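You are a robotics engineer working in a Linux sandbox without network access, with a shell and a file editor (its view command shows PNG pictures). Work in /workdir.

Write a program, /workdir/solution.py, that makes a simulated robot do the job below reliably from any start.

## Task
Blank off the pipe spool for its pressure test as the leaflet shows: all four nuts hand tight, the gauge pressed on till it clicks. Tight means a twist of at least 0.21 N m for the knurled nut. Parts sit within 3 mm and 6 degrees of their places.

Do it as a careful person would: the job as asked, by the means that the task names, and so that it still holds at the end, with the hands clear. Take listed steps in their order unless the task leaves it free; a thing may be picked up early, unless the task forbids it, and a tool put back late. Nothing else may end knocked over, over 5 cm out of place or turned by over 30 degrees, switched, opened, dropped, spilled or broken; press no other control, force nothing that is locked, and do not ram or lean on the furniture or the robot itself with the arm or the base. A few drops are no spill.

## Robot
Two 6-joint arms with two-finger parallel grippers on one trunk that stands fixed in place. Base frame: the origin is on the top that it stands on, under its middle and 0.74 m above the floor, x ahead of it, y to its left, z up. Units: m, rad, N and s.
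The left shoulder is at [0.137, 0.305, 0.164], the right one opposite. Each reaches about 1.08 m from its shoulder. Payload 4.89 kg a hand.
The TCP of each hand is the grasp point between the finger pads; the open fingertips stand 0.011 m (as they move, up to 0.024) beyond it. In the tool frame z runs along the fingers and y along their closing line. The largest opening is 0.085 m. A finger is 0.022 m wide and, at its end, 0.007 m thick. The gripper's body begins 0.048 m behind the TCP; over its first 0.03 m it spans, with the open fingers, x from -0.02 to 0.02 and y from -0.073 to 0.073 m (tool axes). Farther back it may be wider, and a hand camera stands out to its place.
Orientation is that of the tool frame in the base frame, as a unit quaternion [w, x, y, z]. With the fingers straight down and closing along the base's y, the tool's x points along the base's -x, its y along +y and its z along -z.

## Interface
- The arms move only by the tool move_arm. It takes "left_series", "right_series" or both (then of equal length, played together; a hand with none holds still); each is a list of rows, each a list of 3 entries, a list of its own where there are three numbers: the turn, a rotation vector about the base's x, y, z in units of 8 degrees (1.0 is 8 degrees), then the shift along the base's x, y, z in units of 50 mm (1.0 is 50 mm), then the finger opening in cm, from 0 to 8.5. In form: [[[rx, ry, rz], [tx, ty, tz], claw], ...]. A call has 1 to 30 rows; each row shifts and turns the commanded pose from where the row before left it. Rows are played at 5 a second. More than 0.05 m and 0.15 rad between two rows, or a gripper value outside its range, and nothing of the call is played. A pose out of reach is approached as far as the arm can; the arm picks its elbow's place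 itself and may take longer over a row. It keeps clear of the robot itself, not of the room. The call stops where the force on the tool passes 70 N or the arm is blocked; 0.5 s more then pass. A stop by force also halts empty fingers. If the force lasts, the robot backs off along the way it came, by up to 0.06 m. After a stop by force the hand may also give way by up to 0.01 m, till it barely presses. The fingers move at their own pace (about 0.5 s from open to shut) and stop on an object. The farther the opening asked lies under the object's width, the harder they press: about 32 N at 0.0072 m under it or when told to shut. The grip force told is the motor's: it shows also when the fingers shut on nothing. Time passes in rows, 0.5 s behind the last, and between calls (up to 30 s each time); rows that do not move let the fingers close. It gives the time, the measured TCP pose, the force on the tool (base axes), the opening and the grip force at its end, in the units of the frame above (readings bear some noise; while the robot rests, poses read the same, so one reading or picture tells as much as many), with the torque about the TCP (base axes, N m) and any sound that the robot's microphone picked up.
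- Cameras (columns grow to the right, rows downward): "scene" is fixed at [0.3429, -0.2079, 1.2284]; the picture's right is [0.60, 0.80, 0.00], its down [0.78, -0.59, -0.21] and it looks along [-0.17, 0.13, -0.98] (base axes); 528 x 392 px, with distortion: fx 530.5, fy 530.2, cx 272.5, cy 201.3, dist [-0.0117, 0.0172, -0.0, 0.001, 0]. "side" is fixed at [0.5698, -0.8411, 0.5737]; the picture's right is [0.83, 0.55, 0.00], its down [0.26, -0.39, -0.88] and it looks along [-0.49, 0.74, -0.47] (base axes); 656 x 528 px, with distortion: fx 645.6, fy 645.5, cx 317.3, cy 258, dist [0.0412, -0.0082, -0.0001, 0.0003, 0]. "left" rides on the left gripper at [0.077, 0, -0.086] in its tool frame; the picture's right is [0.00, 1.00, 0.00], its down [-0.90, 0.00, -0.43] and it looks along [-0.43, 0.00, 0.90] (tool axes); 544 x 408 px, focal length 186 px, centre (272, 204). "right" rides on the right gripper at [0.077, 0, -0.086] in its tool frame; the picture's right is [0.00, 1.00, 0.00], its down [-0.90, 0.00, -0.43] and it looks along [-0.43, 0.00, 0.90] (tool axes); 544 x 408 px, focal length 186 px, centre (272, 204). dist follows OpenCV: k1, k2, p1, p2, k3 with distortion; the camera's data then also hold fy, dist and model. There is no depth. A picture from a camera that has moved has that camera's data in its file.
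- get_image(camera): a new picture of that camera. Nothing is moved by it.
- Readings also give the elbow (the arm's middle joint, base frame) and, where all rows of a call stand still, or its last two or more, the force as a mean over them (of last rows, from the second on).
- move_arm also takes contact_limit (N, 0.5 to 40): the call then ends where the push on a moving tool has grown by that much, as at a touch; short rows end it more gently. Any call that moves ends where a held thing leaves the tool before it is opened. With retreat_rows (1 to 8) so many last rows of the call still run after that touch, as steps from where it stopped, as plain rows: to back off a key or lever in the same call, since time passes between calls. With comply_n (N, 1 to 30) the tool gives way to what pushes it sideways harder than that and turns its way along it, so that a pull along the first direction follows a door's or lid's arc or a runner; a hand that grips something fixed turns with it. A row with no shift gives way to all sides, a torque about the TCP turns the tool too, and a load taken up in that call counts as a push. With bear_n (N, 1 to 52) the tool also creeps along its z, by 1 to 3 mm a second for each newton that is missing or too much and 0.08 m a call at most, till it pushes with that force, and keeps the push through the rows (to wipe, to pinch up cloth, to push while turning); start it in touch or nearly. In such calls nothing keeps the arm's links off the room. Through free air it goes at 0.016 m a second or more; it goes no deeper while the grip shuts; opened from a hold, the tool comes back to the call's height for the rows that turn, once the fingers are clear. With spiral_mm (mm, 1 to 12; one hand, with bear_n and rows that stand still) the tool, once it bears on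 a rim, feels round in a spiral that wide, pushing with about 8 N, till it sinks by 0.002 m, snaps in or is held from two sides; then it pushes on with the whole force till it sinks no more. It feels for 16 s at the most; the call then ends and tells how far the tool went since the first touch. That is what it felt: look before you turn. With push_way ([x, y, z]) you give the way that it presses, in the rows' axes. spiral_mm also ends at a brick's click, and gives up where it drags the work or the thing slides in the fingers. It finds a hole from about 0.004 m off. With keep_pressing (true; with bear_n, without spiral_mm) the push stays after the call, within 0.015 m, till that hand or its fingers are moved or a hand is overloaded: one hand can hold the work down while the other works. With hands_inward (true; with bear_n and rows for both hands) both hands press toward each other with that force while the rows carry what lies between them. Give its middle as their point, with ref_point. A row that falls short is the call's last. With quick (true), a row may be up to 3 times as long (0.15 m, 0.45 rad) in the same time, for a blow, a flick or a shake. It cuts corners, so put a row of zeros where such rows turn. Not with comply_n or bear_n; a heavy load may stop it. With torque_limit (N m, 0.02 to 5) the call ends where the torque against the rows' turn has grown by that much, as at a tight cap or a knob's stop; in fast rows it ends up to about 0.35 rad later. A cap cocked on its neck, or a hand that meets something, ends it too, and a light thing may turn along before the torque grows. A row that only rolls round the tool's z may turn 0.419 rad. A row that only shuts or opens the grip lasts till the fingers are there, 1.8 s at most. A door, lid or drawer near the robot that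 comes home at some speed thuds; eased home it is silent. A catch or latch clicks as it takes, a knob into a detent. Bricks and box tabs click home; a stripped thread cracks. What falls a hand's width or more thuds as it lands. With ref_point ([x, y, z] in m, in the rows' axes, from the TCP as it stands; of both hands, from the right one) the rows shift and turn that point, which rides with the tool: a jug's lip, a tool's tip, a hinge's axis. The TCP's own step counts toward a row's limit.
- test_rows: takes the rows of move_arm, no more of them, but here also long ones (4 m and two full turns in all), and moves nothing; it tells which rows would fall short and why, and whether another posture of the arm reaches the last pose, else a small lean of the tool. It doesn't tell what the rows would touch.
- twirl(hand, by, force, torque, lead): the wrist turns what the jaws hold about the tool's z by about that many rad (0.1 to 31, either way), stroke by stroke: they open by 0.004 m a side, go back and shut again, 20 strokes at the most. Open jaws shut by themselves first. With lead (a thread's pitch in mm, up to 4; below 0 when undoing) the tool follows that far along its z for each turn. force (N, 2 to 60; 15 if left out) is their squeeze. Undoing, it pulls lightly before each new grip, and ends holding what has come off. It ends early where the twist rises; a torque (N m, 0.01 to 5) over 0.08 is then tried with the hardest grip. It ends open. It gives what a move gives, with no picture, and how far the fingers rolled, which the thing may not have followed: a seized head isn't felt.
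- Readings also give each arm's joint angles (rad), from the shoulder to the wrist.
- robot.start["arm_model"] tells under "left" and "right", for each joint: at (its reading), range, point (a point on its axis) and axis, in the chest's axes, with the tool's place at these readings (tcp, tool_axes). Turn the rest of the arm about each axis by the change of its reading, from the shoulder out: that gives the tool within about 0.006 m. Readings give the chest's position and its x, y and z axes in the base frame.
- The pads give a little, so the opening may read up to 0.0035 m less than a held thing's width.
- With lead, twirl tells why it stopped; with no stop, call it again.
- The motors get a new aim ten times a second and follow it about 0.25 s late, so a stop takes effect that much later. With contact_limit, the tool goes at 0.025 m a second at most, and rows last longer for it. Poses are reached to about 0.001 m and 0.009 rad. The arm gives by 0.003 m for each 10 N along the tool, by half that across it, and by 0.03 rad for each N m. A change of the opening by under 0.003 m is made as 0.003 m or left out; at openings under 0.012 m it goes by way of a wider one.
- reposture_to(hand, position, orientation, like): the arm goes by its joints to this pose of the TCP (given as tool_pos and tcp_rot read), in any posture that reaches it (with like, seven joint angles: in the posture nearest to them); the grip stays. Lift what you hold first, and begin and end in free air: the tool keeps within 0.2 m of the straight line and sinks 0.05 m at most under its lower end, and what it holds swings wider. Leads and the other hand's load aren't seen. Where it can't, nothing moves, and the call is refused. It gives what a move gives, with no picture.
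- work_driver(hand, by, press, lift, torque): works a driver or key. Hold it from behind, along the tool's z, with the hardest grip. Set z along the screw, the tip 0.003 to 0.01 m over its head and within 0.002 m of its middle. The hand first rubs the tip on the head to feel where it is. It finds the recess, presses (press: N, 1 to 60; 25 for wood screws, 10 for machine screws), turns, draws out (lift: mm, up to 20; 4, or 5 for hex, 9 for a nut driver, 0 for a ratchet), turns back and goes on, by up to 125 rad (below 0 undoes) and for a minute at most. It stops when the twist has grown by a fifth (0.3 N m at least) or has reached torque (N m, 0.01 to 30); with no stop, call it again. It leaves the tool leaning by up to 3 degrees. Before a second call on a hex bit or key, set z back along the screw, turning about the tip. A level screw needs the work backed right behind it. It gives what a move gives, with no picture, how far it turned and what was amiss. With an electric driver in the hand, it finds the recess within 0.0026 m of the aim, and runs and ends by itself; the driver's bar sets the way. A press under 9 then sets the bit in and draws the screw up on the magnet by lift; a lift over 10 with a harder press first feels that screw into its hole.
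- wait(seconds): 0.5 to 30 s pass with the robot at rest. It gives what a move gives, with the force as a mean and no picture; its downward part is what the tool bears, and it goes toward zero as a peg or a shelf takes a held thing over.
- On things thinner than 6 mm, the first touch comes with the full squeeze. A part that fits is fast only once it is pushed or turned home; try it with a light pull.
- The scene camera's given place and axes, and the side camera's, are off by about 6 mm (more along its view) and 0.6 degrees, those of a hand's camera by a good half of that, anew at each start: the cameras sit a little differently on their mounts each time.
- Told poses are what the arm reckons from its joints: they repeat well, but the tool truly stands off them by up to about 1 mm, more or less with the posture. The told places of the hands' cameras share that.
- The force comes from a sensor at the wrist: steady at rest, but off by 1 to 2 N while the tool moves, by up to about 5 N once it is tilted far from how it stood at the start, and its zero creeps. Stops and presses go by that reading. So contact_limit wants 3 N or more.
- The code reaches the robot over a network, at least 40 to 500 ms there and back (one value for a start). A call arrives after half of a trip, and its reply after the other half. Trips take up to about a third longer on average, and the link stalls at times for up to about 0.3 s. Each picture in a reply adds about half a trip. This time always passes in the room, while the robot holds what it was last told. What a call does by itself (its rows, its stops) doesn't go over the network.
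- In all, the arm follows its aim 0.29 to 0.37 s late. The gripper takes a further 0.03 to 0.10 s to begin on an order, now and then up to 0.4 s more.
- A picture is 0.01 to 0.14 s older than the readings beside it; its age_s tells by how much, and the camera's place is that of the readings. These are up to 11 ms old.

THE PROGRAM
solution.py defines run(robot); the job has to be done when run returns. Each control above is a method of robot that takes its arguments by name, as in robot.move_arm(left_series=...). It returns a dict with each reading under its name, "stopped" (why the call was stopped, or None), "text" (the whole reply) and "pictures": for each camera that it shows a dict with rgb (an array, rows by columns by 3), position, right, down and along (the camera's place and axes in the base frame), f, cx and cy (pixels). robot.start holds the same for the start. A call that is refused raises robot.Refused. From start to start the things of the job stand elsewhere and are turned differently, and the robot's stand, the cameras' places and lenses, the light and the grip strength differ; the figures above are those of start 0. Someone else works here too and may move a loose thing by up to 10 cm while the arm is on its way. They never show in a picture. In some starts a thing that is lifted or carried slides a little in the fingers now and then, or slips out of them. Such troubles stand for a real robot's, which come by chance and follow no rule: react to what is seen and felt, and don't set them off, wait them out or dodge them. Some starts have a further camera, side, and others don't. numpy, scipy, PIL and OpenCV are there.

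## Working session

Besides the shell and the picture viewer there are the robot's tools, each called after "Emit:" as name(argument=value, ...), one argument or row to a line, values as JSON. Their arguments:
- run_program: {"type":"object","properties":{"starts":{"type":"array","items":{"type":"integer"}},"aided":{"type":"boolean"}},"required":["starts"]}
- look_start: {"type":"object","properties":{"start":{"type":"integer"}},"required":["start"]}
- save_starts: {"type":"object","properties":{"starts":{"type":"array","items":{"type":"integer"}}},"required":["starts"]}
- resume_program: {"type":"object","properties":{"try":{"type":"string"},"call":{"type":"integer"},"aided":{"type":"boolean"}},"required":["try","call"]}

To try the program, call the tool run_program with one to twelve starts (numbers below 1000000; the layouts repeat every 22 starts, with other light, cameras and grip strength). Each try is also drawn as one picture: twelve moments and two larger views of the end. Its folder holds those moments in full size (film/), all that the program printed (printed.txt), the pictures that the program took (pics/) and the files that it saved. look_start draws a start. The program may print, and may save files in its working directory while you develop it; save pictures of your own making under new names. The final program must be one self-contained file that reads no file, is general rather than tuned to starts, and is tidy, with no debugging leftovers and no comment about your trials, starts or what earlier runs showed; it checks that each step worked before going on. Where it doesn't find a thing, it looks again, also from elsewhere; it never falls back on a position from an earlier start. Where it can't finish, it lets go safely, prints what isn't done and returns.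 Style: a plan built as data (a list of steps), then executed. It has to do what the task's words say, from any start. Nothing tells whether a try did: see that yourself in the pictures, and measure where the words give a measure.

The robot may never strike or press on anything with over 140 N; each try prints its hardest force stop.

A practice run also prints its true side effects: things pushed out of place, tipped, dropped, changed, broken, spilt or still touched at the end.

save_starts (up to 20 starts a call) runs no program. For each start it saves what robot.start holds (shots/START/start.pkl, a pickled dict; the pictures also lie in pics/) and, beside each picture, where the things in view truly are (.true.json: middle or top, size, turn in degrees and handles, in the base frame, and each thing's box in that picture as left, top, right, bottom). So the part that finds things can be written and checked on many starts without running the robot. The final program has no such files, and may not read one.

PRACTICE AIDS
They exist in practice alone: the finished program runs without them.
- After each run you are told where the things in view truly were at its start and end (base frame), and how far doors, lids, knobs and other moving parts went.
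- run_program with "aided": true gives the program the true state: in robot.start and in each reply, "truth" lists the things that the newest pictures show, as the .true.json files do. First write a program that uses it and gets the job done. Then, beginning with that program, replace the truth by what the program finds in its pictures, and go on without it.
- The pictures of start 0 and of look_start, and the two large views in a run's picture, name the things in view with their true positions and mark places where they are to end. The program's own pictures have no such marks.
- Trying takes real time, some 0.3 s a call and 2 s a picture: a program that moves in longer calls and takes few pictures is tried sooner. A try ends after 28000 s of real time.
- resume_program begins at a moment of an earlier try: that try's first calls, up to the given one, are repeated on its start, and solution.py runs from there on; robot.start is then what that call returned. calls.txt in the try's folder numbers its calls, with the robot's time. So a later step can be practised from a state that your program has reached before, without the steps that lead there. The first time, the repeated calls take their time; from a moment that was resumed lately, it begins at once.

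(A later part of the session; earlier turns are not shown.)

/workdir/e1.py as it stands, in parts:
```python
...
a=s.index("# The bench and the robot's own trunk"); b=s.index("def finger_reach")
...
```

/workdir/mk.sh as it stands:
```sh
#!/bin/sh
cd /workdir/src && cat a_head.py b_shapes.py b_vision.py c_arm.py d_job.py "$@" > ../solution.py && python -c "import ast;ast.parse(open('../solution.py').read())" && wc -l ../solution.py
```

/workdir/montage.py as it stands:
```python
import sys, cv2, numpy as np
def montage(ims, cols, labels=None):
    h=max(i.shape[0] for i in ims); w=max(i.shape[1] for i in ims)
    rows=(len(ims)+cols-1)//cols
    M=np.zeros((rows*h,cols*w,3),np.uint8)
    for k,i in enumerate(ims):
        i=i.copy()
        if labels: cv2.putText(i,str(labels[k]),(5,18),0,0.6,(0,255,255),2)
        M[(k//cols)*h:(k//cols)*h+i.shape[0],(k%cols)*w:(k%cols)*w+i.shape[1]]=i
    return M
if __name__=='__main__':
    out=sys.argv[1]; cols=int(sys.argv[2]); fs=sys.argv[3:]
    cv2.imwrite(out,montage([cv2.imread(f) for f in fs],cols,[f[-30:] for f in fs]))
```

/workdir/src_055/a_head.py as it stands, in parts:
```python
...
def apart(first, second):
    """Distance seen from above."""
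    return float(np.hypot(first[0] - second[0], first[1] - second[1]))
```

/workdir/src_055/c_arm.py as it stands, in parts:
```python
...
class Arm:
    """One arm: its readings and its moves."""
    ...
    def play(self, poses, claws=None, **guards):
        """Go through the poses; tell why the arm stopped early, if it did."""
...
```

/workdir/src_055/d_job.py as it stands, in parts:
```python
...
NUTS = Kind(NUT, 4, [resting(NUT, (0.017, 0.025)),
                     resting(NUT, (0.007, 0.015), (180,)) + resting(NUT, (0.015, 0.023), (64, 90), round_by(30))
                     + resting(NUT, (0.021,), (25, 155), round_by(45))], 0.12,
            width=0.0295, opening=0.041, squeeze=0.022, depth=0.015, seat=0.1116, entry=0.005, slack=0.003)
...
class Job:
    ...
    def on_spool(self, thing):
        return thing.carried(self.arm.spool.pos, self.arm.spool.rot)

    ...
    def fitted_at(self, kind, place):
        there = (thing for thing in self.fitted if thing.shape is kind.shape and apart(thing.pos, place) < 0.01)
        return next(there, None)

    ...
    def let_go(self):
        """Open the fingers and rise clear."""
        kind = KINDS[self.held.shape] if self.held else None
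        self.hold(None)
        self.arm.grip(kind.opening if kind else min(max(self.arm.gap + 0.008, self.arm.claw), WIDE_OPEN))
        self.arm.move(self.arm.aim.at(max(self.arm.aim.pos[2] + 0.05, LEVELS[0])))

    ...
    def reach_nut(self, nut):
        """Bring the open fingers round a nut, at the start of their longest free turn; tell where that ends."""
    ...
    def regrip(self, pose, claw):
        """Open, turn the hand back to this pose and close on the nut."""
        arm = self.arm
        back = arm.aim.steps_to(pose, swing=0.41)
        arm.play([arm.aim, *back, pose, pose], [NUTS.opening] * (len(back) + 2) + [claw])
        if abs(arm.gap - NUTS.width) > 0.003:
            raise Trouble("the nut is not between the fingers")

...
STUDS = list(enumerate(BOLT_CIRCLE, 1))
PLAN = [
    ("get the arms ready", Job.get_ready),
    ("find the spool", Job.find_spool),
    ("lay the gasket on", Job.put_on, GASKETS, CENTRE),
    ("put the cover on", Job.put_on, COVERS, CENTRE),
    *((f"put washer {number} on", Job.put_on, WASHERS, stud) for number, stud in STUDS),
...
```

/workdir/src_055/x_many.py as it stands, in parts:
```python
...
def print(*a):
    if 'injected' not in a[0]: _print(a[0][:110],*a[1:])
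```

View /workdir/v/a.png

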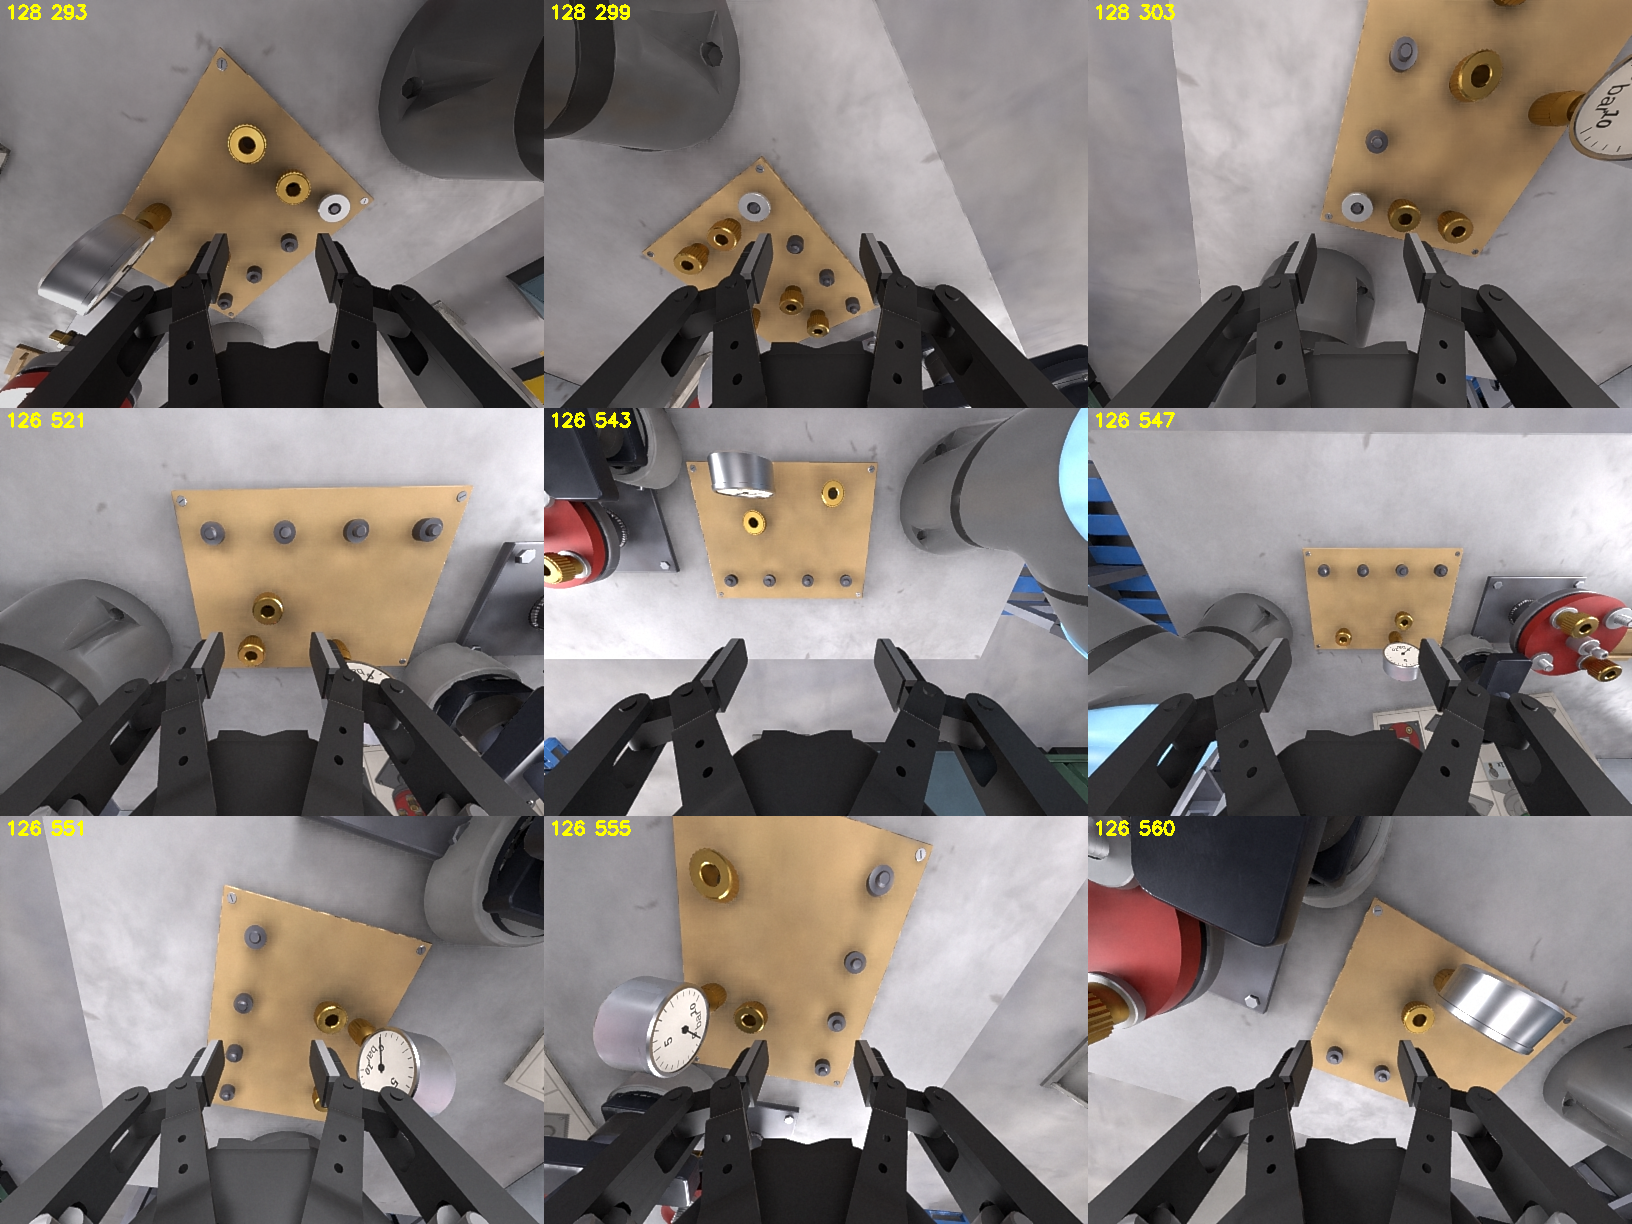

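Emit:
run_program(
  starts=[136,137,138,139,140,141,142,143,144,145,146,147],
)

```text
start 136: the program ran to its end; ended at 1099 s after 682 calls; force stops 0; side effects: none; picture: runs/056_start136/film.png
truly, at the start (base frame, m): fibre gasket middle [0.089, -0.293, 0.018], turned 93.0 degrees; test cover middle [0.237, -0.358, 0.023], turned 82.0 degrees; thick washer middle [0.227, 0.087, 0.021], turned 90.0 degrees; thick washer middle [0.227, 0.149, 0.021], turned 90.0 degrees; thick washer middle [0.197, 0.208, 0.011], turned 98.0 degrees; thick washer middle [0.227, 0.273, 0.021], turned 90.0 degrees; knurled nut middle [0.165, 0.101, 0.02], turned 94.0 degrees; knurled nut middle [0.159, 0.15, 0.02], turned 83.0 degrees; knurled nut middle [0.107, 0.237, 0.02], turned 93.0 degrees; knurled nut middle [0.18, 0.269, 0.02], turned 87.0 degrees; pressure gauge middle [0.101, 0.15, 0.059], turned 90.0 degrees
truly, at the end (base frame, m): fibre gasket middle [0.15, -0.079, 0.082], turned 111.0 degrees; test cover middle [0.151, -0.08, 0.107], turned 90.0 degrees; thick washer middle [0.186, -0.045, 0.098], turned 30.0 degrees; thick washer middle [0.115, -0.115, 0.098], turned 179.0 degrees; thick washer middle [0.116, -0.044, 0.098], turned 59.0 degrees; thick washer middle [0.186, -0.115, 0.098], turned -137.0 degrees; knurled nut middle [0.185, -0.045, 0.113], turned 140.0 degrees; knurled nut middle [0.115, -0.115, 0.113], turned -80.0 degrees; knurled nut middle [0.115, -0.045, 0.113], turned 141.0 degrees; knurled nut middle [0.185, -0.115, 0.113], turned 11.0 degrees; pressure gauge middle [0.151, -0.08, 0.165], turned 91.0 degrees; leaflet middle [-0.178, -0.061, 0.133], turned 83.0 degrees
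lay the gasket on: the left arm was held up: stopped in row 4 (left hand): the held thing left the tool; the commanded pose is now the measured one
Done.

start 137: the program ran to its end; ended at 1074 s after 636 calls; force stops 0; side effects: none; picture: runs/056_start137/film.png
truly, at the start (base frame, m): fibre gasket middle [0.219, 0.296, 0.018], turned -91.0 degrees; test cover middle [0.024, 0.289, 0.023], turned -95.0 degrees; thick washer middle [0.073, -0.087, 0.021], turned -90.0 degrees; thick washer middle [0.073, -0.149, 0.021], turned -90.0 degrees; thick washer middle [0.073, -0.211, 0.021], turned -90.0 degrees; thick washer middle [0.073, -0.273, 0.021], turned -90.0 degrees; knurled nut middle [0.132, -0.094, 0.02], turned -88.0 degrees; knurled nut middle [0.153, -0.161, 0.02], turned -85.0 degrees; knurled nut middle [0.147, -0.223, 0.02], turned -78.0 degrees; knurled nut middle [0.133, -0.273, 0.02], turned -90.0 degrees; pressure gauge middle [0.199, -0.15, 0.059], turned -90.0 degrees; leaflet middle [0.419, 0.118, 0.133], turned -87.0 degrees
truly, at the end (base frame, m): fibre gasket middle [0.151, 0.08, 0.082], turned -93.0 degrees; test cover middle [0.15, 0.08, 0.107], turned -90.0 degrees; thick washer middle [0.185, 0.115, 0.098], turned -8.0 degrees; thick washer middle [0.114, 0.045, 0.098], turned 82.0 degrees; thick washer middle [0.115, 0.115, 0.098], turned -180.0 degrees; thick washer middle [0.185, 0.044, 0.098], turned -173.0 degrees; knurled nut middle [0.185, 0.115, 0.113], turned -66.0 degrees; knurled nut middle [0.115, 0.045, 0.113], turned -63.0 degrees; knurled nut middle [0.115, 0.115, 0.113], turned 175.0 degrees; knurled nut middle [0.185, 0.045, 0.113], turned -8.0 degrees; pressure gauge middle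 [0.15, 0.08, 0.165], turned -90.0 degrees; leaflet middle [0.419, 0.118, 0.133], turned -87.0 degrees
Done.

start 138: the program ran to its end; ended at 1328 s after 648 calls; force stops 0; side effects: none; picture: runs/056_start138/film.png
truly, at the start (base frame, m): fibre gasket middle [0.085, -0.29, 0.018], turned 90.0 degrees; test cover middle [0.272, -0.23, 0.023], turned 92.0 degrees; thick washer middle [0.227, 0.087, 0.021], turned 90.0 degrees; thick washer middle [0.227, 0.149, 0.021], turned 90.0 degrees; thick washer middle [0.227, 0.211, 0.021], turned 90.0 degrees; thick washer middle [0.183, 0.266, 0.011], turned 108.0 degrees; knurled nut middle [0.159, 0.095, 0.02], turned 104.0 degrees; knurled nut middle [0.155, 0.149, 0.02], turned 93.0 degrees; knurled nut middle [0.17, 0.213, 0.02], turned 72.0 degrees; knurled nut middle [0.114, 0.251, 0.02], turned 98.0 degrees; pressure gauge middle [0.101, 0.15, 0.059], turned 90.0 degrees
truly, at the end (base frame, m): fibre gasket middle [0.15, -0.08, 0.082], turned 90.0 degrees; test cover middle [0.15, -0.081, 0.107], turned 90.0 degrees; thick washer middle [0.185, -0.044, 0.098], turned 29.0 degrees; thick washer middle [0.114, -0.116, 0.098], turned -174.0 degrees; thick washer middle [0.114, -0.045, 0.098], turned 53.0 degrees; thick washer middle [0.186, -0.116, 0.098], turned -155.0 degrees; knurled nut middle [0.185, -0.045, 0.113], turned 176.0 degrees; knurled nut middle [0.115, -0.115, 0.113], turned -41.0 degrees; knurled nut middle [0.115, -0.045, 0.113], turned 16.0 degrees; knurled nut middle [0.185, -0.115, 0.113], turned 0.0 degrees; pressure gauge middle [0.15, -0.081, 0.165], turned 90.0 degrees; leaflet middle [-0.216, -0.05, 0.133], turned 86.0 degrees
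Done.

start 139: the program ran to its end; ended at 1118 s after 666 calls; force stops 0; side effects: none; picture: runs/056_start139/film.png
truly, at the start (base frame, m): fibre gasket middle [0.035, -0.297, 0.018], turned 93.0 degrees; test cover middle [0.205, -0.217, 0.023], turned 104.0 degrees; thick washer middle [0.177, 0.087, 0.021], turned 90.0 degrees; thick washer middle [0.177, 0.149, 0.021], turned 90.0 degrees; thick washer middle [0.152, 0.211, 0.011], turned 88.0 degrees; thick washer middle [0.177, 0.273, 0.021], turned 90.0 degrees; knurled nut middle [0.106, 0.103, 0.02], turned 91.0 degrees; knurled nut middle [0.127, 0.162, 0.02], turned 79.0 degrees; knurled nut middle [0.057, 0.228, 0.02], turned 90.0 degrees; knurled nut middle [0.129, 0.259, 0.02], turned 88.0 degrees; pressure gauge middle [0.051, 0.15, 0.059], turned 90.0 degrees
truly, at the end (base frame, m): fibre gasket middle [0.1, -0.08, 0.082], turned 99.0 degrees; test cover middle [0.1, -0.081, 0.107], turned 90.0 degrees; thick washer middle [0.136, -0.045, 0.098], turned -10.0 degrees; thick washer middle [0.065, -0.116, 0.098], turned -60.0 degrees; thick washer middle [0.066, -0.044, 0.098], turned 28.0 degrees; thick washer middle [0.136, -0.116, 0.098], turned -145.0 degrees; knurled nut middle [0.135, -0.045, 0.113], turned 101.0 degrees; knurled nut middle [0.065, -0.115, 0.113], turned -55.0 degrees; knurled nut middle [0.065, -0.045, 0.113], turned 137.0 degrees; knurled nut middle [0.135, -0.115, 0.113], turned 52.0 degrees; pressure gauge middle [0.1, -0.081, 0.165], turned 91.0 degrees; leaflet middle [-0.18, -0.051, 0.133], turned 92.0 degrees
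Done.

start 140: the program ran to its end; ended at 1047 s after 636 calls; force stops 0; side effects: none; picture: runs/056_start140/film.png
truly, at the start (base frame, m): fibre gasket middle [0.215, 0.29, 0.018], turned -90.0 degrees; test cover middle [0.018, 0.237, 0.023], turned -107.0 degrees; thick washer middle [0.073, -0.087, 0.021], turned -90.0 degrees; thick washer middle [0.122, -0.204, 0.011], turned -98.0 degrees; thick washer middle [0.073, -0.211, 0.021], turned -90.0 degrees; thick washer middle [0.073, -0.273, 0.021], turned -90.0 degrees; knurled nut middle [0.144, -0.089, 0.02], turned -94.0 degrees; knurled nut middle [0.152, -0.155, 0.02], turned -78.0 degrees; knurled nut middle [0.19, -0.235, 0.02], turned -106.0 degrees; knurled nut middle [0.123, -0.264, 0.02], turned -94.0 degrees; pressure gauge middle [0.199, -0.15, 0.059], turned -90.0 degrees; leaflet middle [0.451, 0.073, 0.133], turned -109.0 degrees
truly, at the end (base frame, m): fibre gasket middle [0.15, 0.079, 0.082], turned -90.0 degrees; test cover middle [0.15, 0.08, 0.107], turned -90.0 degrees; thick washer middle [0.185, 0.115, 0.098], turned 55.0 degrees; thick washer middle [0.115, 0.045, 0.098], turned -91.0 degrees; thick washer middle [0.115, 0.116, 0.098], turned 173.0 degrees; thick washer middle [0.185, 0.045, 0.098], turned -164.0 degrees; knurled nut middle [0.185, 0.115, 0.113], turned 180.0 degrees; knurled nut middle [0.115, 0.045, 0.113], turned -108.0 degrees; knurled nut middle [0.115, 0.115, 0.113], turned 127.0 degrees; knurled nut middle [0.185, 0.045, 0.113], turned -21.0 degrees; pressure gauge middle [0.15, 0.08, 0.165], turned -90.0 degrees; leaflet middle [0.451, 0.073, 0.133], turned -109.0 degrees
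Done.

start 141: the program ran to its end; ended at 1013 s after 641 calls; force stops 0; side effects: none; picture: runs/056_start141/film.png
truly, at the start (base frame, m): fibre gasket middle [0.214, 0.278, 0.018], turned -93.0 degrees; test cover middle [0.036, 0.236, 0.023], turned -62.0 degrees; thick washer middle [0.073, -0.087, 0.021], turned -90.0 degrees; thick washer middle [0.073, -0.149, 0.021], turned -90.0 degrees; thick washer middle [0.073, -0.211, 0.021], turned -90.0 degrees; thick washer middle [0.073, -0.273, 0.021], turned -90.0 degrees; knurled nut middle [0.136, -0.09, 0.02], turned -91.0 degrees; knurled nut middle [0.131, -0.146, 0.02], turned -107.0 degrees; knurled nut middle [0.126, -0.222, 0.02], turned -93.0 degrees; knurled nut middle [0.175, -0.23, 0.02], turned -104.0 degrees; pressure gauge middle [0.199, -0.15, 0.059], turned -90.0 degrees; leaflet middle [0.372, -0.058, 0.133], turned -89.0 degrees
truly, at the end (base frame, m): fibre gasket middle [0.15, 0.08, 0.082], turned -94.0 degrees; test cover middle [0.15, 0.08, 0.107], turned -91.0 degrees; thick washer middle [0.186, 0.116, 0.098], turned -8.0 degrees; thick washer middle [0.115, 0.045, 0.098], turned 94.0 degrees; thick washer middle [0.115, 0.116, 0.098], turned -97.0 degrees; thick washer middle [0.186, 0.044, 0.098], turned 141.0 degrees; knurled nut middle [0.185, 0.115, 0.113], turned -171.0 degrees; knurled nut middle [0.115, 0.045, 0.113], turned -79.0 degrees; knurled nut middle [0.115, 0.115, 0.113], turned 31.0 degrees; knurled nut middle [0.185, 0.045, 0.113], turned -101.0 degrees; pressure gauge middle [0.15, 0.08, 0.165], turned -90.0 degrees; leaflet middle [0.372, -0.058, 0.133], turned -89.0 degrees
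Done.

start 142: the program ran to its end; ended at 1117 s after 647 calls; force stops 0; side effects: none; picture: runs/056_start142/film.png
truly, at the start (base frame, m): fibre gasket middle [0.215, 0.285, 0.018], turned -89.0 degrees; test cover middle [0.039, 0.236, 0.023], turned -79.0 degrees; thick washer middle [0.073, -0.087, 0.021], turned -90.0 degrees; thick washer middle [0.073, -0.149, 0.021], turned -90.0 degrees; thick washer middle [0.108, -0.22, 0.011], turned -99.0 degrees; thick washer middle [0.073, -0.273, 0.021], turned -90.0 degrees; knurled nut middle [0.147, -0.098, 0.02], turned -83.0 degrees; knurled nut middle [0.137, -0.155, 0.02], turned -88.0 degrees; knurled nut middle [0.172, -0.22, 0.02], turned -116.0 degrees; knurled nut middle [0.123, -0.274, 0.02], turned -92.0 degrees; pressure gauge middle [0.199, -0.15, 0.059], turned -90.0 degrees; leaflet middle [0.457, 0.157, 0.133], turned -88.0 degrees
truly, at the end (base frame, m): fibre gasket middle [0.15, 0.079, 0.082], turned -88.0 degrees; test cover middle [0.15, 0.08, 0.107], turned -90.0 degrees; thick washer middle [0.186, 0.115, 0.098], turned 55.0 degrees; thick washer middle [0.115, 0.045, 0.098], turned 94.0 degrees; thick washer middle [0.115, 0.115, 0.098], turned -108.0 degrees; thick washer middle [0.185, 0.044, 0.098], turned -165.0 degrees; knurled nut middle [0.185, 0.115, 0.113], turned -175.0 degrees; knurled nut middle [0.115, 0.045, 0.113], turned -46.0 degrees; knurled nut middle [0.115, 0.115, 0.113], turned 122.0 degrees; knurled nut middle [0.185, 0.045, 0.113], turned 60.0 degrees; pressure gauge middle [0.15, 0.08, 0.165], turned -90.0 degrees; leaflet middle [0.457, 0.157, 0.133], turned -88.0 degrees
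Done.

start 143: the program ran to its end; ended at 1056 s after 639 calls; force stops 0; side effects: none; picture: runs/056_start143/film.png
truly, at the start (base frame, m): fibre gasket middle [0.218, 0.288, 0.018], turned -85.0 degrees; test cover middle [0.051, 0.218, 0.023], turned -81.0 degrees; thick washer middle [0.073, -0.087, 0.021], turned -90.0 degrees; thick washer middle [0.073, -0.149, 0.021], turned -90.0 degrees; thick washer middle [0.073, -0.211, 0.021], turned -90.0 degrees; thick washer middle [0.073, -0.273, 0.021], turned -90.0 degrees; knurled nut middle [0.126, -0.091, 0.02], turned -84.0 degrees; knurled nut middle [0.128, -0.164, 0.02], turned -94.0 degrees; knurled nut middle [0.164, -0.222, 0.02], turned -67.0 degrees; knurled nut middle [0.133, -0.273, 0.02], turned -90.0 degrees; pressure gauge middle [0.199, -0.15, 0.059], turned -90.0 degrees; leaflet middle [0.395, 0.149, 0.133], turned -89.0 degrees
truly, at the end (base frame, m): fibre gasket middle [0.15, 0.079, 0.082], turned -84.0 degrees; test cover middle [0.151, 0.08, 0.107], turned -90.0 degrees; thick washer middle [0.186, 0.115, 0.098], turned -15.0 degrees; thick washer middle [0.114, 0.045, 0.098], turned 179.0 degrees; thick washer middle [0.115, 0.115, 0.098], turned 173.0 degrees; thick washer middle [0.186, 0.044, 0.098], turned -172.0 degrees; knurled nut middle [0.185, 0.115, 0.113], turned -104.0 degrees; knurled nut middle [0.115, 0.045, 0.113], turned -62.0 degrees; knurled nut middle [0.115, 0.115, 0.113], turned 13.0 degrees; knurled nut middle [0.185, 0.045, 0.113], turned 176.0 degrees; pressure gauge middle [0.151, 0.08, 0.165], turned -89.0 degrees; leaflet middle [0.395, 0.149, 0.133], turned -89.0 degrees
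Done.

start 144: the program ran to its end; ended at 1331 s after 639 calls; force stops 0; side effects: none; picture: runs/056_start144/film.png
truly, at the start (base frame, m): fibre gasket middle [0.22, 0.286, 0.018], turned -89.0 degrees; test cover middle [0.016, 0.265, 0.023], turned -125.0 degrees; thick washer middle [0.073, -0.087, 0.021], turned -90.0 degrees; thick washer middle [0.073, -0.149, 0.021], turned -90.0 degrees; thick washer middle [0.073, -0.211, 0.021], turned -90.0 degrees; thick washer middle [0.073, -0.273, 0.021], turned -90.0 degrees; knurled nut middle [0.12, -0.087, 0.02], turned -88.0 degrees; knurled nut middle [0.125, -0.145, 0.02], turned -104.0 degrees; knurled nut middle [0.152, -0.2, 0.02], turned -75.0 degrees; knurled nut middle [0.192, -0.256, 0.02], turned -83.0 degrees; pressure gauge middle [0.199, -0.15, 0.059], turned -90.0 degrees; leaflet middle [0.475, 0.161, 0.133], turned -106.0 degrees
truly, at the end (base frame, m): fibre gasket middle [0.15, 0.079, 0.082], turned -90.0 degrees; test cover middle [0.151, 0.081, 0.107], turned -90.0 degrees; thick washer middle [0.185, 0.116, 0.098], turned -23.0 degrees; thick washer middle [0.115, 0.045, 0.098], turned 103.0 degrees; thick washer middle [0.115, 0.115, 0.098], turned 173.0 degrees; thick washer middle [0.186, 0.044, 0.098], turned 136.0 degrees; knurled nut middle [0.185, 0.115, 0.113], turned 135.0 degrees; knurled nut middle [0.115, 0.045, 0.113], turned -105.0 degrees; knurled nut middle [0.115, 0.115, 0.113], turned -158.0 degrees; knurled nut middle [0.185, 0.045, 0.113], turned 132.0 degrees; pressure gauge middle [0.151, 0.081, 0.165], turned -90.0 degrees; leaflet middle [0.475, 0.161, 0.133], turned -106.0 degrees
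Done.

start 145: the program ran to its end; ended at 1179 s after 669 calls; force stops 0; side effects: none; picture: runs/056_start145/film.png
truly, at the start (base frame, m): fibre gasket middle [0.22, 0.293, 0.018], turned -92.0 degrees; test cover middle [0.001, 0.221, 0.023], turned -108.0 degrees; thick washer middle [0.073, -0.087, 0.021], turned -90.0 degrees; thick washer middle [0.073, -0.149, 0.021], turned -90.0 degrees; thick washer middle [0.074, -0.212, 0.021], turned -87.0 degrees; thick washer middle [0.073, -0.273, 0.021], turned -90.0 degrees; knurled nut middle [0.13, -0.089, 0.02], turned -95.0 degrees; knurled nut middle [0.141, -0.164, 0.02], turned -95.0 degrees; knurled nut middle [0.186, -0.242, 0.02], turned -73.0 degrees; knurled nut middle [0.133, -0.24, 0.02], turned -88.0 degrees; pressure gauge middle [0.199, -0.15, 0.059], turned -90.0 degrees; leaflet middle [0.432, 0.193, 0.133], turned -93.0 degrees
truly, at the end (base frame, m): fibre gasket middle [0.15, 0.079, 0.082], turned -92.0 degrees; test cover middle [0.15, 0.08, 0.107], turned -90.0 degrees; thick washer middle [0.186, 0.116, 0.098], turned -8.0 degrees; thick washer middle [0.115, 0.044, 0.098], turned 94.0 degrees; thick washer middle [0.115, 0.115, 0.098], turned -170.0 degrees; thick washer middle [0.185, 0.045, 0.098], turned 166.0 degrees; knurled nut middle [0.185, 0.115, 0.113], turned -77.0 degrees; knurled nut middle [0.115, 0.045, 0.113], turned -67.0 degrees; knurled nut middle [0.185, 0.045, 0.113], turned -166.0 degrees; knurled nut middle [0.115, 0.115, 0.113], turned 36.0 degrees; pressure gauge middle [0.15, 0.08, 0.165], turned -91.0 degrees; leaflet middle [0.432, 0.193, 0.133], turned -93.0 degrees
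put nut 4 on: the left arm was held up: stopped in row 5 (left hand): the held thing left the tool; the commanded pose is now the measured one
Done.

start 146: the program ran to its end; ended at 1049 s after 670 calls; force stops 0; side effects: none; picture: runs/056_start146/film.png
truly, at the start (base frame, m): fibre gasket middle [0.085, -0.29, 0.018], turned 90.0 degrees; test cover middle [0.279, -0.276, 0.023], turned 71.0 degrees; thick washer middle [0.206, 0.092, 0.016], turned 80.0 degrees; thick washer middle [0.227, 0.149, 0.021], turned 90.0 degrees; thick washer middle [0.227, 0.211, 0.021], turned 90.0 degrees; thick washer middle [0.206, 0.267, 0.016], turned 103.0 degrees; knurled nut middle [0.147, 0.101, 0.02], turned 96.0 degrees; knurled nut middle [0.18, 0.165, 0.02], turned 94.0 degrees; knurled nut middle [0.116, 0.255, 0.02], turned 74.0 degrees; knurled nut middle [0.169, 0.215, 0.02], turned 98.0 degrees; pressure gauge middle [0.101, 0.15, 0.059], turned 90.0 degrees
truly, at the end (base frame, m): fibre gasket middle [0.149, -0.079, 0.082], turned 89.0 degrees; test cover middle [0.15, -0.08, 0.107], turned 89.0 degrees; thick washer middle [0.186, -0.045, 0.098], turned -71.0 degrees; thick washer middle [0.115, -0.114, 0.098], turned -1.0 degrees; thick washer middle [0.115, -0.045, 0.098], turned 66.0 degrees; thick washer middle [0.185, -0.115, 0.098], turned 64.0 degrees; knurled nut middle [0.185, -0.045, 0.113], turned 147.0 degrees; knurled nut middle [0.115, -0.115, 0.113], turned -11.0 degrees; knurled nut middle [0.185, -0.115, 0.113], turned 155.0 degrees; knurled nut middle [0.115, -0.045, 0.113], turned 43.0 degrees; pressure gauge middle [0.15, -0.08, 0.165], turned 89.0 degrees; leaflet middle [-0.186, -0.067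, 0.133], turned 98.0 degrees
Done.

start 147: the program ran to its end; ended at 1217 s after 736 calls; force stops 0; side effects: none; picture: runs/056_start147/film.png
truly, at the start (base frame, m): fibre gasket middle [0.216, 0.299, 0.018], turned -93.0 degrees; test cover middle [0.034, 0.252, 0.023], turned -117.0 degrees; thick washer middle [0.073, -0.087, 0.021], turned -90.0 degrees; thick washer middle [0.073, -0.149, 0.021], turned -90.0 degrees; thick washer middle [0.073, -0.211, 0.021], turned -90.0 degrees; thick washer middle [0.073, -0.273, 0.021], turned -90.0 degrees; knurled nut middle [0.135, -0.094, 0.02], turned -84.0 degrees; knurled nut middle [0.123, -0.146, 0.02], turned -86.0 degrees; knurled nut middle [0.133, -0.202, 0.02], turned -65.0 degrees; knurled nut middle [0.132, -0.264, 0.02], turned -78.0 degrees; pressure gauge middle [0.199, -0.15, 0.059], turned -90.0 degrees; leaflet middle [0.39, -0.047, 0.133], turned -91.0 degrees
truly, at the end (base frame, m): fibre gasket middle [0.15, 0.08, 0.082], turned -95.0 degrees; test cover middle [0.151, 0.08, 0.107], turned -90.0 degrees; thick washer middle [0.186, 0.115, 0.098], turned -8.0 degrees; thick washer middle [0.115, 0.045, 0.098], turned 104.0 degrees; thick washer middle [0.115, 0.116, 0.098], turned 179.0 degrees; thick washer middle [0.186, 0.045, 0.098], turned -171.0 degrees; knurled nut middle [0.185, 0.115, 0.113], turned -155.0 degrees; knurled nut middle [0.115, 0.045, 0.113], turned 164.0 degrees; knurled nut middle [0.115, 0.115, 0.113], turned 9.0 degrees; knurled nut middle [0.185, 0.045, 0.113], turned -133.0 degrees; pressure gauge middle [0.151, 0.08, 0.165], turned -90.0 degrees; leaflet middle [0.39, -0.047, 0.133], turned -91.0 degrees
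put nut 3 on: the fingers did not get the nut
put nut 3 on: the nut does not go on
Done.
```

```bash
cd /workdir; ls runs/056_start147/pics | grep png | tr '\n' ' ' | sed 's/_left.png//g; s/_right.png/r/g'| cut -c150-
```

```text
 171 176 181 185 191 204 217 221 227 231 244 253 257 262 267 281 290 295 300 304 320 329 334 339 343 355 365 395 399 404 417 427 456 460 465 477 482 487 491 495 499 504 517 529 541 545 550 554 560 573 586 615 620 624 638 649 748 753 757 768 776 
```

```bash
cd /workdir; python - <<'E'
import cv2,glob
from montage import montage
ims=[];lab=[]
for n in (465,487,495,504,517,529,541,554,573):
    f=glob.glob(f'runs/056_start147/pics/{n}_*.png')[0]; ims.append(cv2.imread(f)); lab.append(f'{n}')
cv2.imwrite('v/a.png',montage(ims,3,lab))
E
sed -n 500,545p runs/056_start147/calls.txt | tr '\n' ';' | sed 's/ s move_arm/m/g; s/ s test_rows/t/g; s/ s get_image/ IMG/g'
```

```text
500 822.1m;501 822.2 IMG;502 822.7t;503 822.9t;504 825.8m;505 826.0 IMG;506 826.5t;507 826.6t;508 833.4m;509 834.4m;510 834.5 IMG;511 837.5t;512 839.0m;513 839.9m;514 840.8m;515 841.8m;516 844.3m;517 845.4m;518 845.6t;519 847.5m;520 847.8t;521 848.0t;522 851.1m;523 851.2 IMG;524 852.3m;525 854.4m;526 855.7m;527 862.5m;528 865.4m;529 866.9m;530 868.0m;531 869.2m;532 869.5t;533 869.6t;534 870.6m;535 872.1m;536 872.2 IMG;537 872.5t;538 872.6t;539 873.0t;540 877.9m;541 878.8m;542 881.2m;543 882.9m;544 886.5m;545 891.5m;
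```

View /workdir/v/a.png

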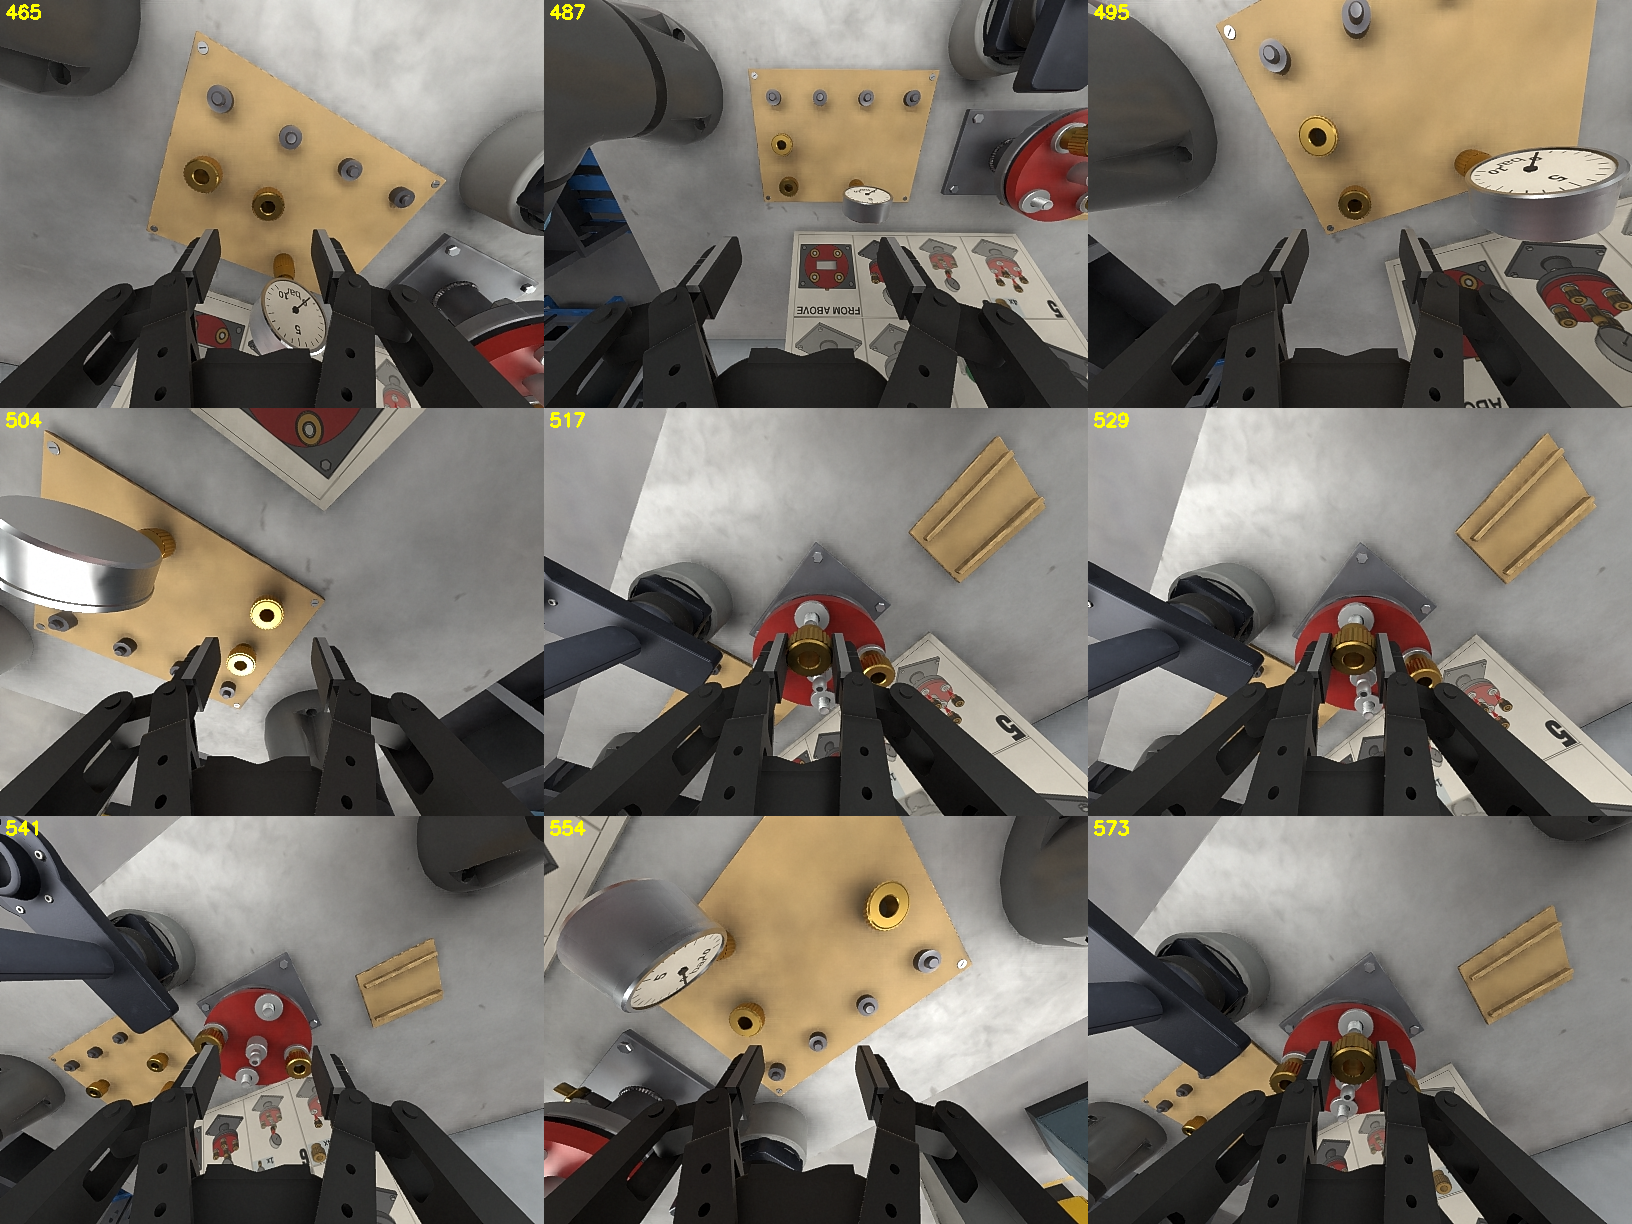

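```bash
cd /workdir; cat > src/x_tmp.py <<'E'


def nut_yaws(robot, job):
    things = robot.get_image(camera=job.arm.side)["truth"]
    things = things["things"] if isinstance(things, dict) else things
    return [(t["centre"], t["yaw"]) for t in things if "nut" in t["name"]]


def recheck(job, place):
    arm, nut = job.arm, job.fitted_at(NUTS, place)
    at = job.on_spool(nut).pos
    job.reach_nut(nut)
    near = lambda: [y for c, y in nut_yaws(job.robot, job) if apart(c, at) < 0.01]
    before = near()
    top, tare, twists = arm.aim, arm.torque[2], []
    job.regrip(top, 0.0)
    while len(twists) < 30 and (not twists or twists[-1] < 0.215):
        arm.play([replace(arm.aim, yaw=arm.aim.yaw - 0.006)] * 2)
        twists.append(arm.torque[2] - tare)
    job.let_go()
    print("nut", np.round(at, 3), "yaw", before, "->", near(), "twists", np.round(twists, 2))


PLAN[-3:-3] = [("recheck", recheck, stud) for _, stud in STUDS]
_read = Arm.read
def _spy(self, reply):
    _read(self, reply)
    if "heard" in reply["text"]:
        t = reply["text"]; i = t.index("heard"); print("SOUND", t[max(0, i - 30):i + 60].replace("\n", " "))
Arm.read = _spy
E
./mk.sh x_tmp.py
```

```text
1730 ../solution.py
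```

Emit:
run_program(
  starts=[124,125],
  aided=true,
)

```text
start 124: the program ran to its end; ended at 1370 s after 776 calls; force stops 0; side effects: none; picture: runs/057_start124/film.png
truly, at the start (base frame, m): fibre gasket middle [0.085, -0.29, 0.018], turned 90.0 degrees; test cover middle [0.279, -0.276, 0.023], turned 71.0 degrees; thick washer middle [0.206, 0.092, 0.016], turned 80.0 degrees; thick washer middle [0.227, 0.149, 0.021], turned 90.0 degrees; thick washer middle [0.227, 0.211, 0.021], turned 90.0 degrees; thick washer middle [0.206, 0.267, 0.016], turned 103.0 degrees; knurled nut middle [0.147, 0.101, 0.02], turned 96.0 degrees; knurled nut middle [0.18, 0.165, 0.02], turned 94.0 degrees; knurled nut middle [0.116, 0.255, 0.02], turned 74.0 degrees; knurled nut middle [0.169, 0.215, 0.02], turned 98.0 degrees; pressure gauge middle [0.101, 0.15, 0.059], turned 90.0 degrees
truly, at the end (base frame, m): fibre gasket middle [0.15, -0.079, 0.082], turned 89.0 degrees; test cover middle [0.151, -0.08, 0.107], turned 90.0 degrees; thick washer middle [0.186, -0.045, 0.098], turned -71.0 degrees; thick washer middle [0.115, -0.116, 0.098], turned -1.0 degrees; thick washer middle [0.115, -0.045, 0.098], turned 62.0 degrees; thick washer middle [0.186, -0.116, 0.098], turned 61.0 degrees; knurled nut middle [0.185, -0.045, 0.113], turned 146.0 degrees; knurled nut middle [0.115, -0.115, 0.113], turned -66.0 degrees; knurled nut middle [0.185, -0.115, 0.113], turned 157.0 degrees; knurled nut middle [0.115, -0.045, 0.113], turned -135.0 degrees; pressure gauge middle [0.151, -0.08, 0.165], turned 89.0 degrees; leaflet middle [-0.186, -0.067, 0.133], turned 98.0 degrees
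nut [ 0.185 -0.045  0.102] yaw [146.0] -> [146.0] twists [ 0.19  0.21  0.19  0.04  0.08  0.17 -0.07  0.02  0.06  0.14  0.14 -0.12
  0.11  0.05  0.16 -0.06  0.12 -0.18  0.11  0.01 -0.01 -0.16  0.06 -0.09
  0.08  0.1   0.01  0.03  0.01  0.02]
nut [ 0.114 -0.116  0.102] yaw [-65.0] -> [-66.0] twists [-0.11  0.05  0.02  0.05 -0.01  0.05  0.01  0.05  0.12  0.03  0.17  0.17
  0.14  0.13  0.04  0.13  0.16  0.05  0.08  0.05  0.06  0.1   0.11  0.04
  0.14  0.08  0.09  0.09  0.02  0.04]
nut [ 0.114 -0.045  0.103] yaw [-135.0] -> [-135.0] twists [ 0.07  0.07  0.11 -0.16  0.04 -0.13  0.1  -0.02  0.03 -0.07 -0.02 -0.21
 -0.09 -0.02 -0.03  0.    0.01  0.09  0.08  0.11 -0.02  0.26]
nut [ 0.185 -0.116  0.102] yaw [157.0] -> [157.0] twists [0.32]
SOUND 0, 0.0], [-0.0001, 0.0, 1.0]] heard: snap
Done.

start 125: the program ran to its end; ended at 1287 s after 730 calls; force stops 0; side effects: none; picture: runs/057_start125/film.png
truly, at the start (base frame, m): fibre gasket middle [0.216, 0.299, 0.018], turned -93.0 degrees; test cover middle [0.034, 0.252, 0.023], turned -117.0 degrees; thick washer middle [0.073, -0.087, 0.021], turned -90.0 degrees; thick washer middle [0.073, -0.149, 0.021], turned -90.0 degrees; thick washer middle [0.073, -0.211, 0.021], turned -90.0 degrees; thick washer middle [0.073, -0.273, 0.021], turned -90.0 degrees; knurled nut middle [0.135, -0.094, 0.02], turned -84.0 degrees; knurled nut middle [0.123, -0.146, 0.02], turned -86.0 degrees; knurled nut middle [0.133, -0.202, 0.02], turned -65.0 degrees; knurled nut middle [0.132, -0.264, 0.02], turned -78.0 degrees; pressure gauge middle [0.199, -0.15, 0.059], turned -90.0 degrees; leaflet middle [0.39, -0.047, 0.133], turned -91.0 degrees
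truly, at the end (base frame, m): fibre gasket middle [0.15, 0.081, 0.082], turned -94.0 degrees; test cover middle [0.15, 0.08, 0.107], turned -90.0 degrees; thick washer middle [0.186, 0.115, 0.098], turned -8.0 degrees; thick washer middle [0.115, 0.045, 0.098], turned 103.0 degrees; thick washer middle [0.115, 0.116, 0.098], turned 179.0 degrees; thick washer middle [0.186, 0.044, 0.098], turned -172.0 degrees; knurled nut middle [0.185, 0.115, 0.113], turned -155.0 degrees; knurled nut middle [0.115, 0.045, 0.113], turned -77.0 degrees; knurled nut middle [0.115, 0.115, 0.113], turned -177.0 degrees; knurled nut middle [0.185, 0.045, 0.113], turned -56.0 degrees; pressure gauge middle [0.15, 0.08, 0.165], turned -89.0 degrees; leaflet middle [0.39, -0.047, 0.133], turned -91.0 degrees
nut [0.186 0.115 0.102] yaw [-156.0] -> [-155.0] twists [-0.24  0.04 -0.14  0.03  0.   -0.06 -0.18  0.03 -0.05  0.04 -0.02 -0.03
 -0.03 -0.29 -0.06 -0.19 -0.06 -0.09  0.04  0.07  0.11 -0.19  0.16  0.21
 -0.06  0.26]
nut [0.115 0.045 0.102] yaw [-77.0] -> [-77.0] twists [-0.07 -0.21  0.02  0.04 -0.08  0.08  0.    0.13  0.22]
nut [0.116 0.115 0.102] yaw [-176.0] -> [-177.0] twists [0.21 0.35]
nut [0.186 0.044 0.102] yaw [-56.0] -> [-56.0] twists [0.14 0.42]
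SOUND ead pan, tilt: [0.117, 1.145] heard: snap
Done.
```

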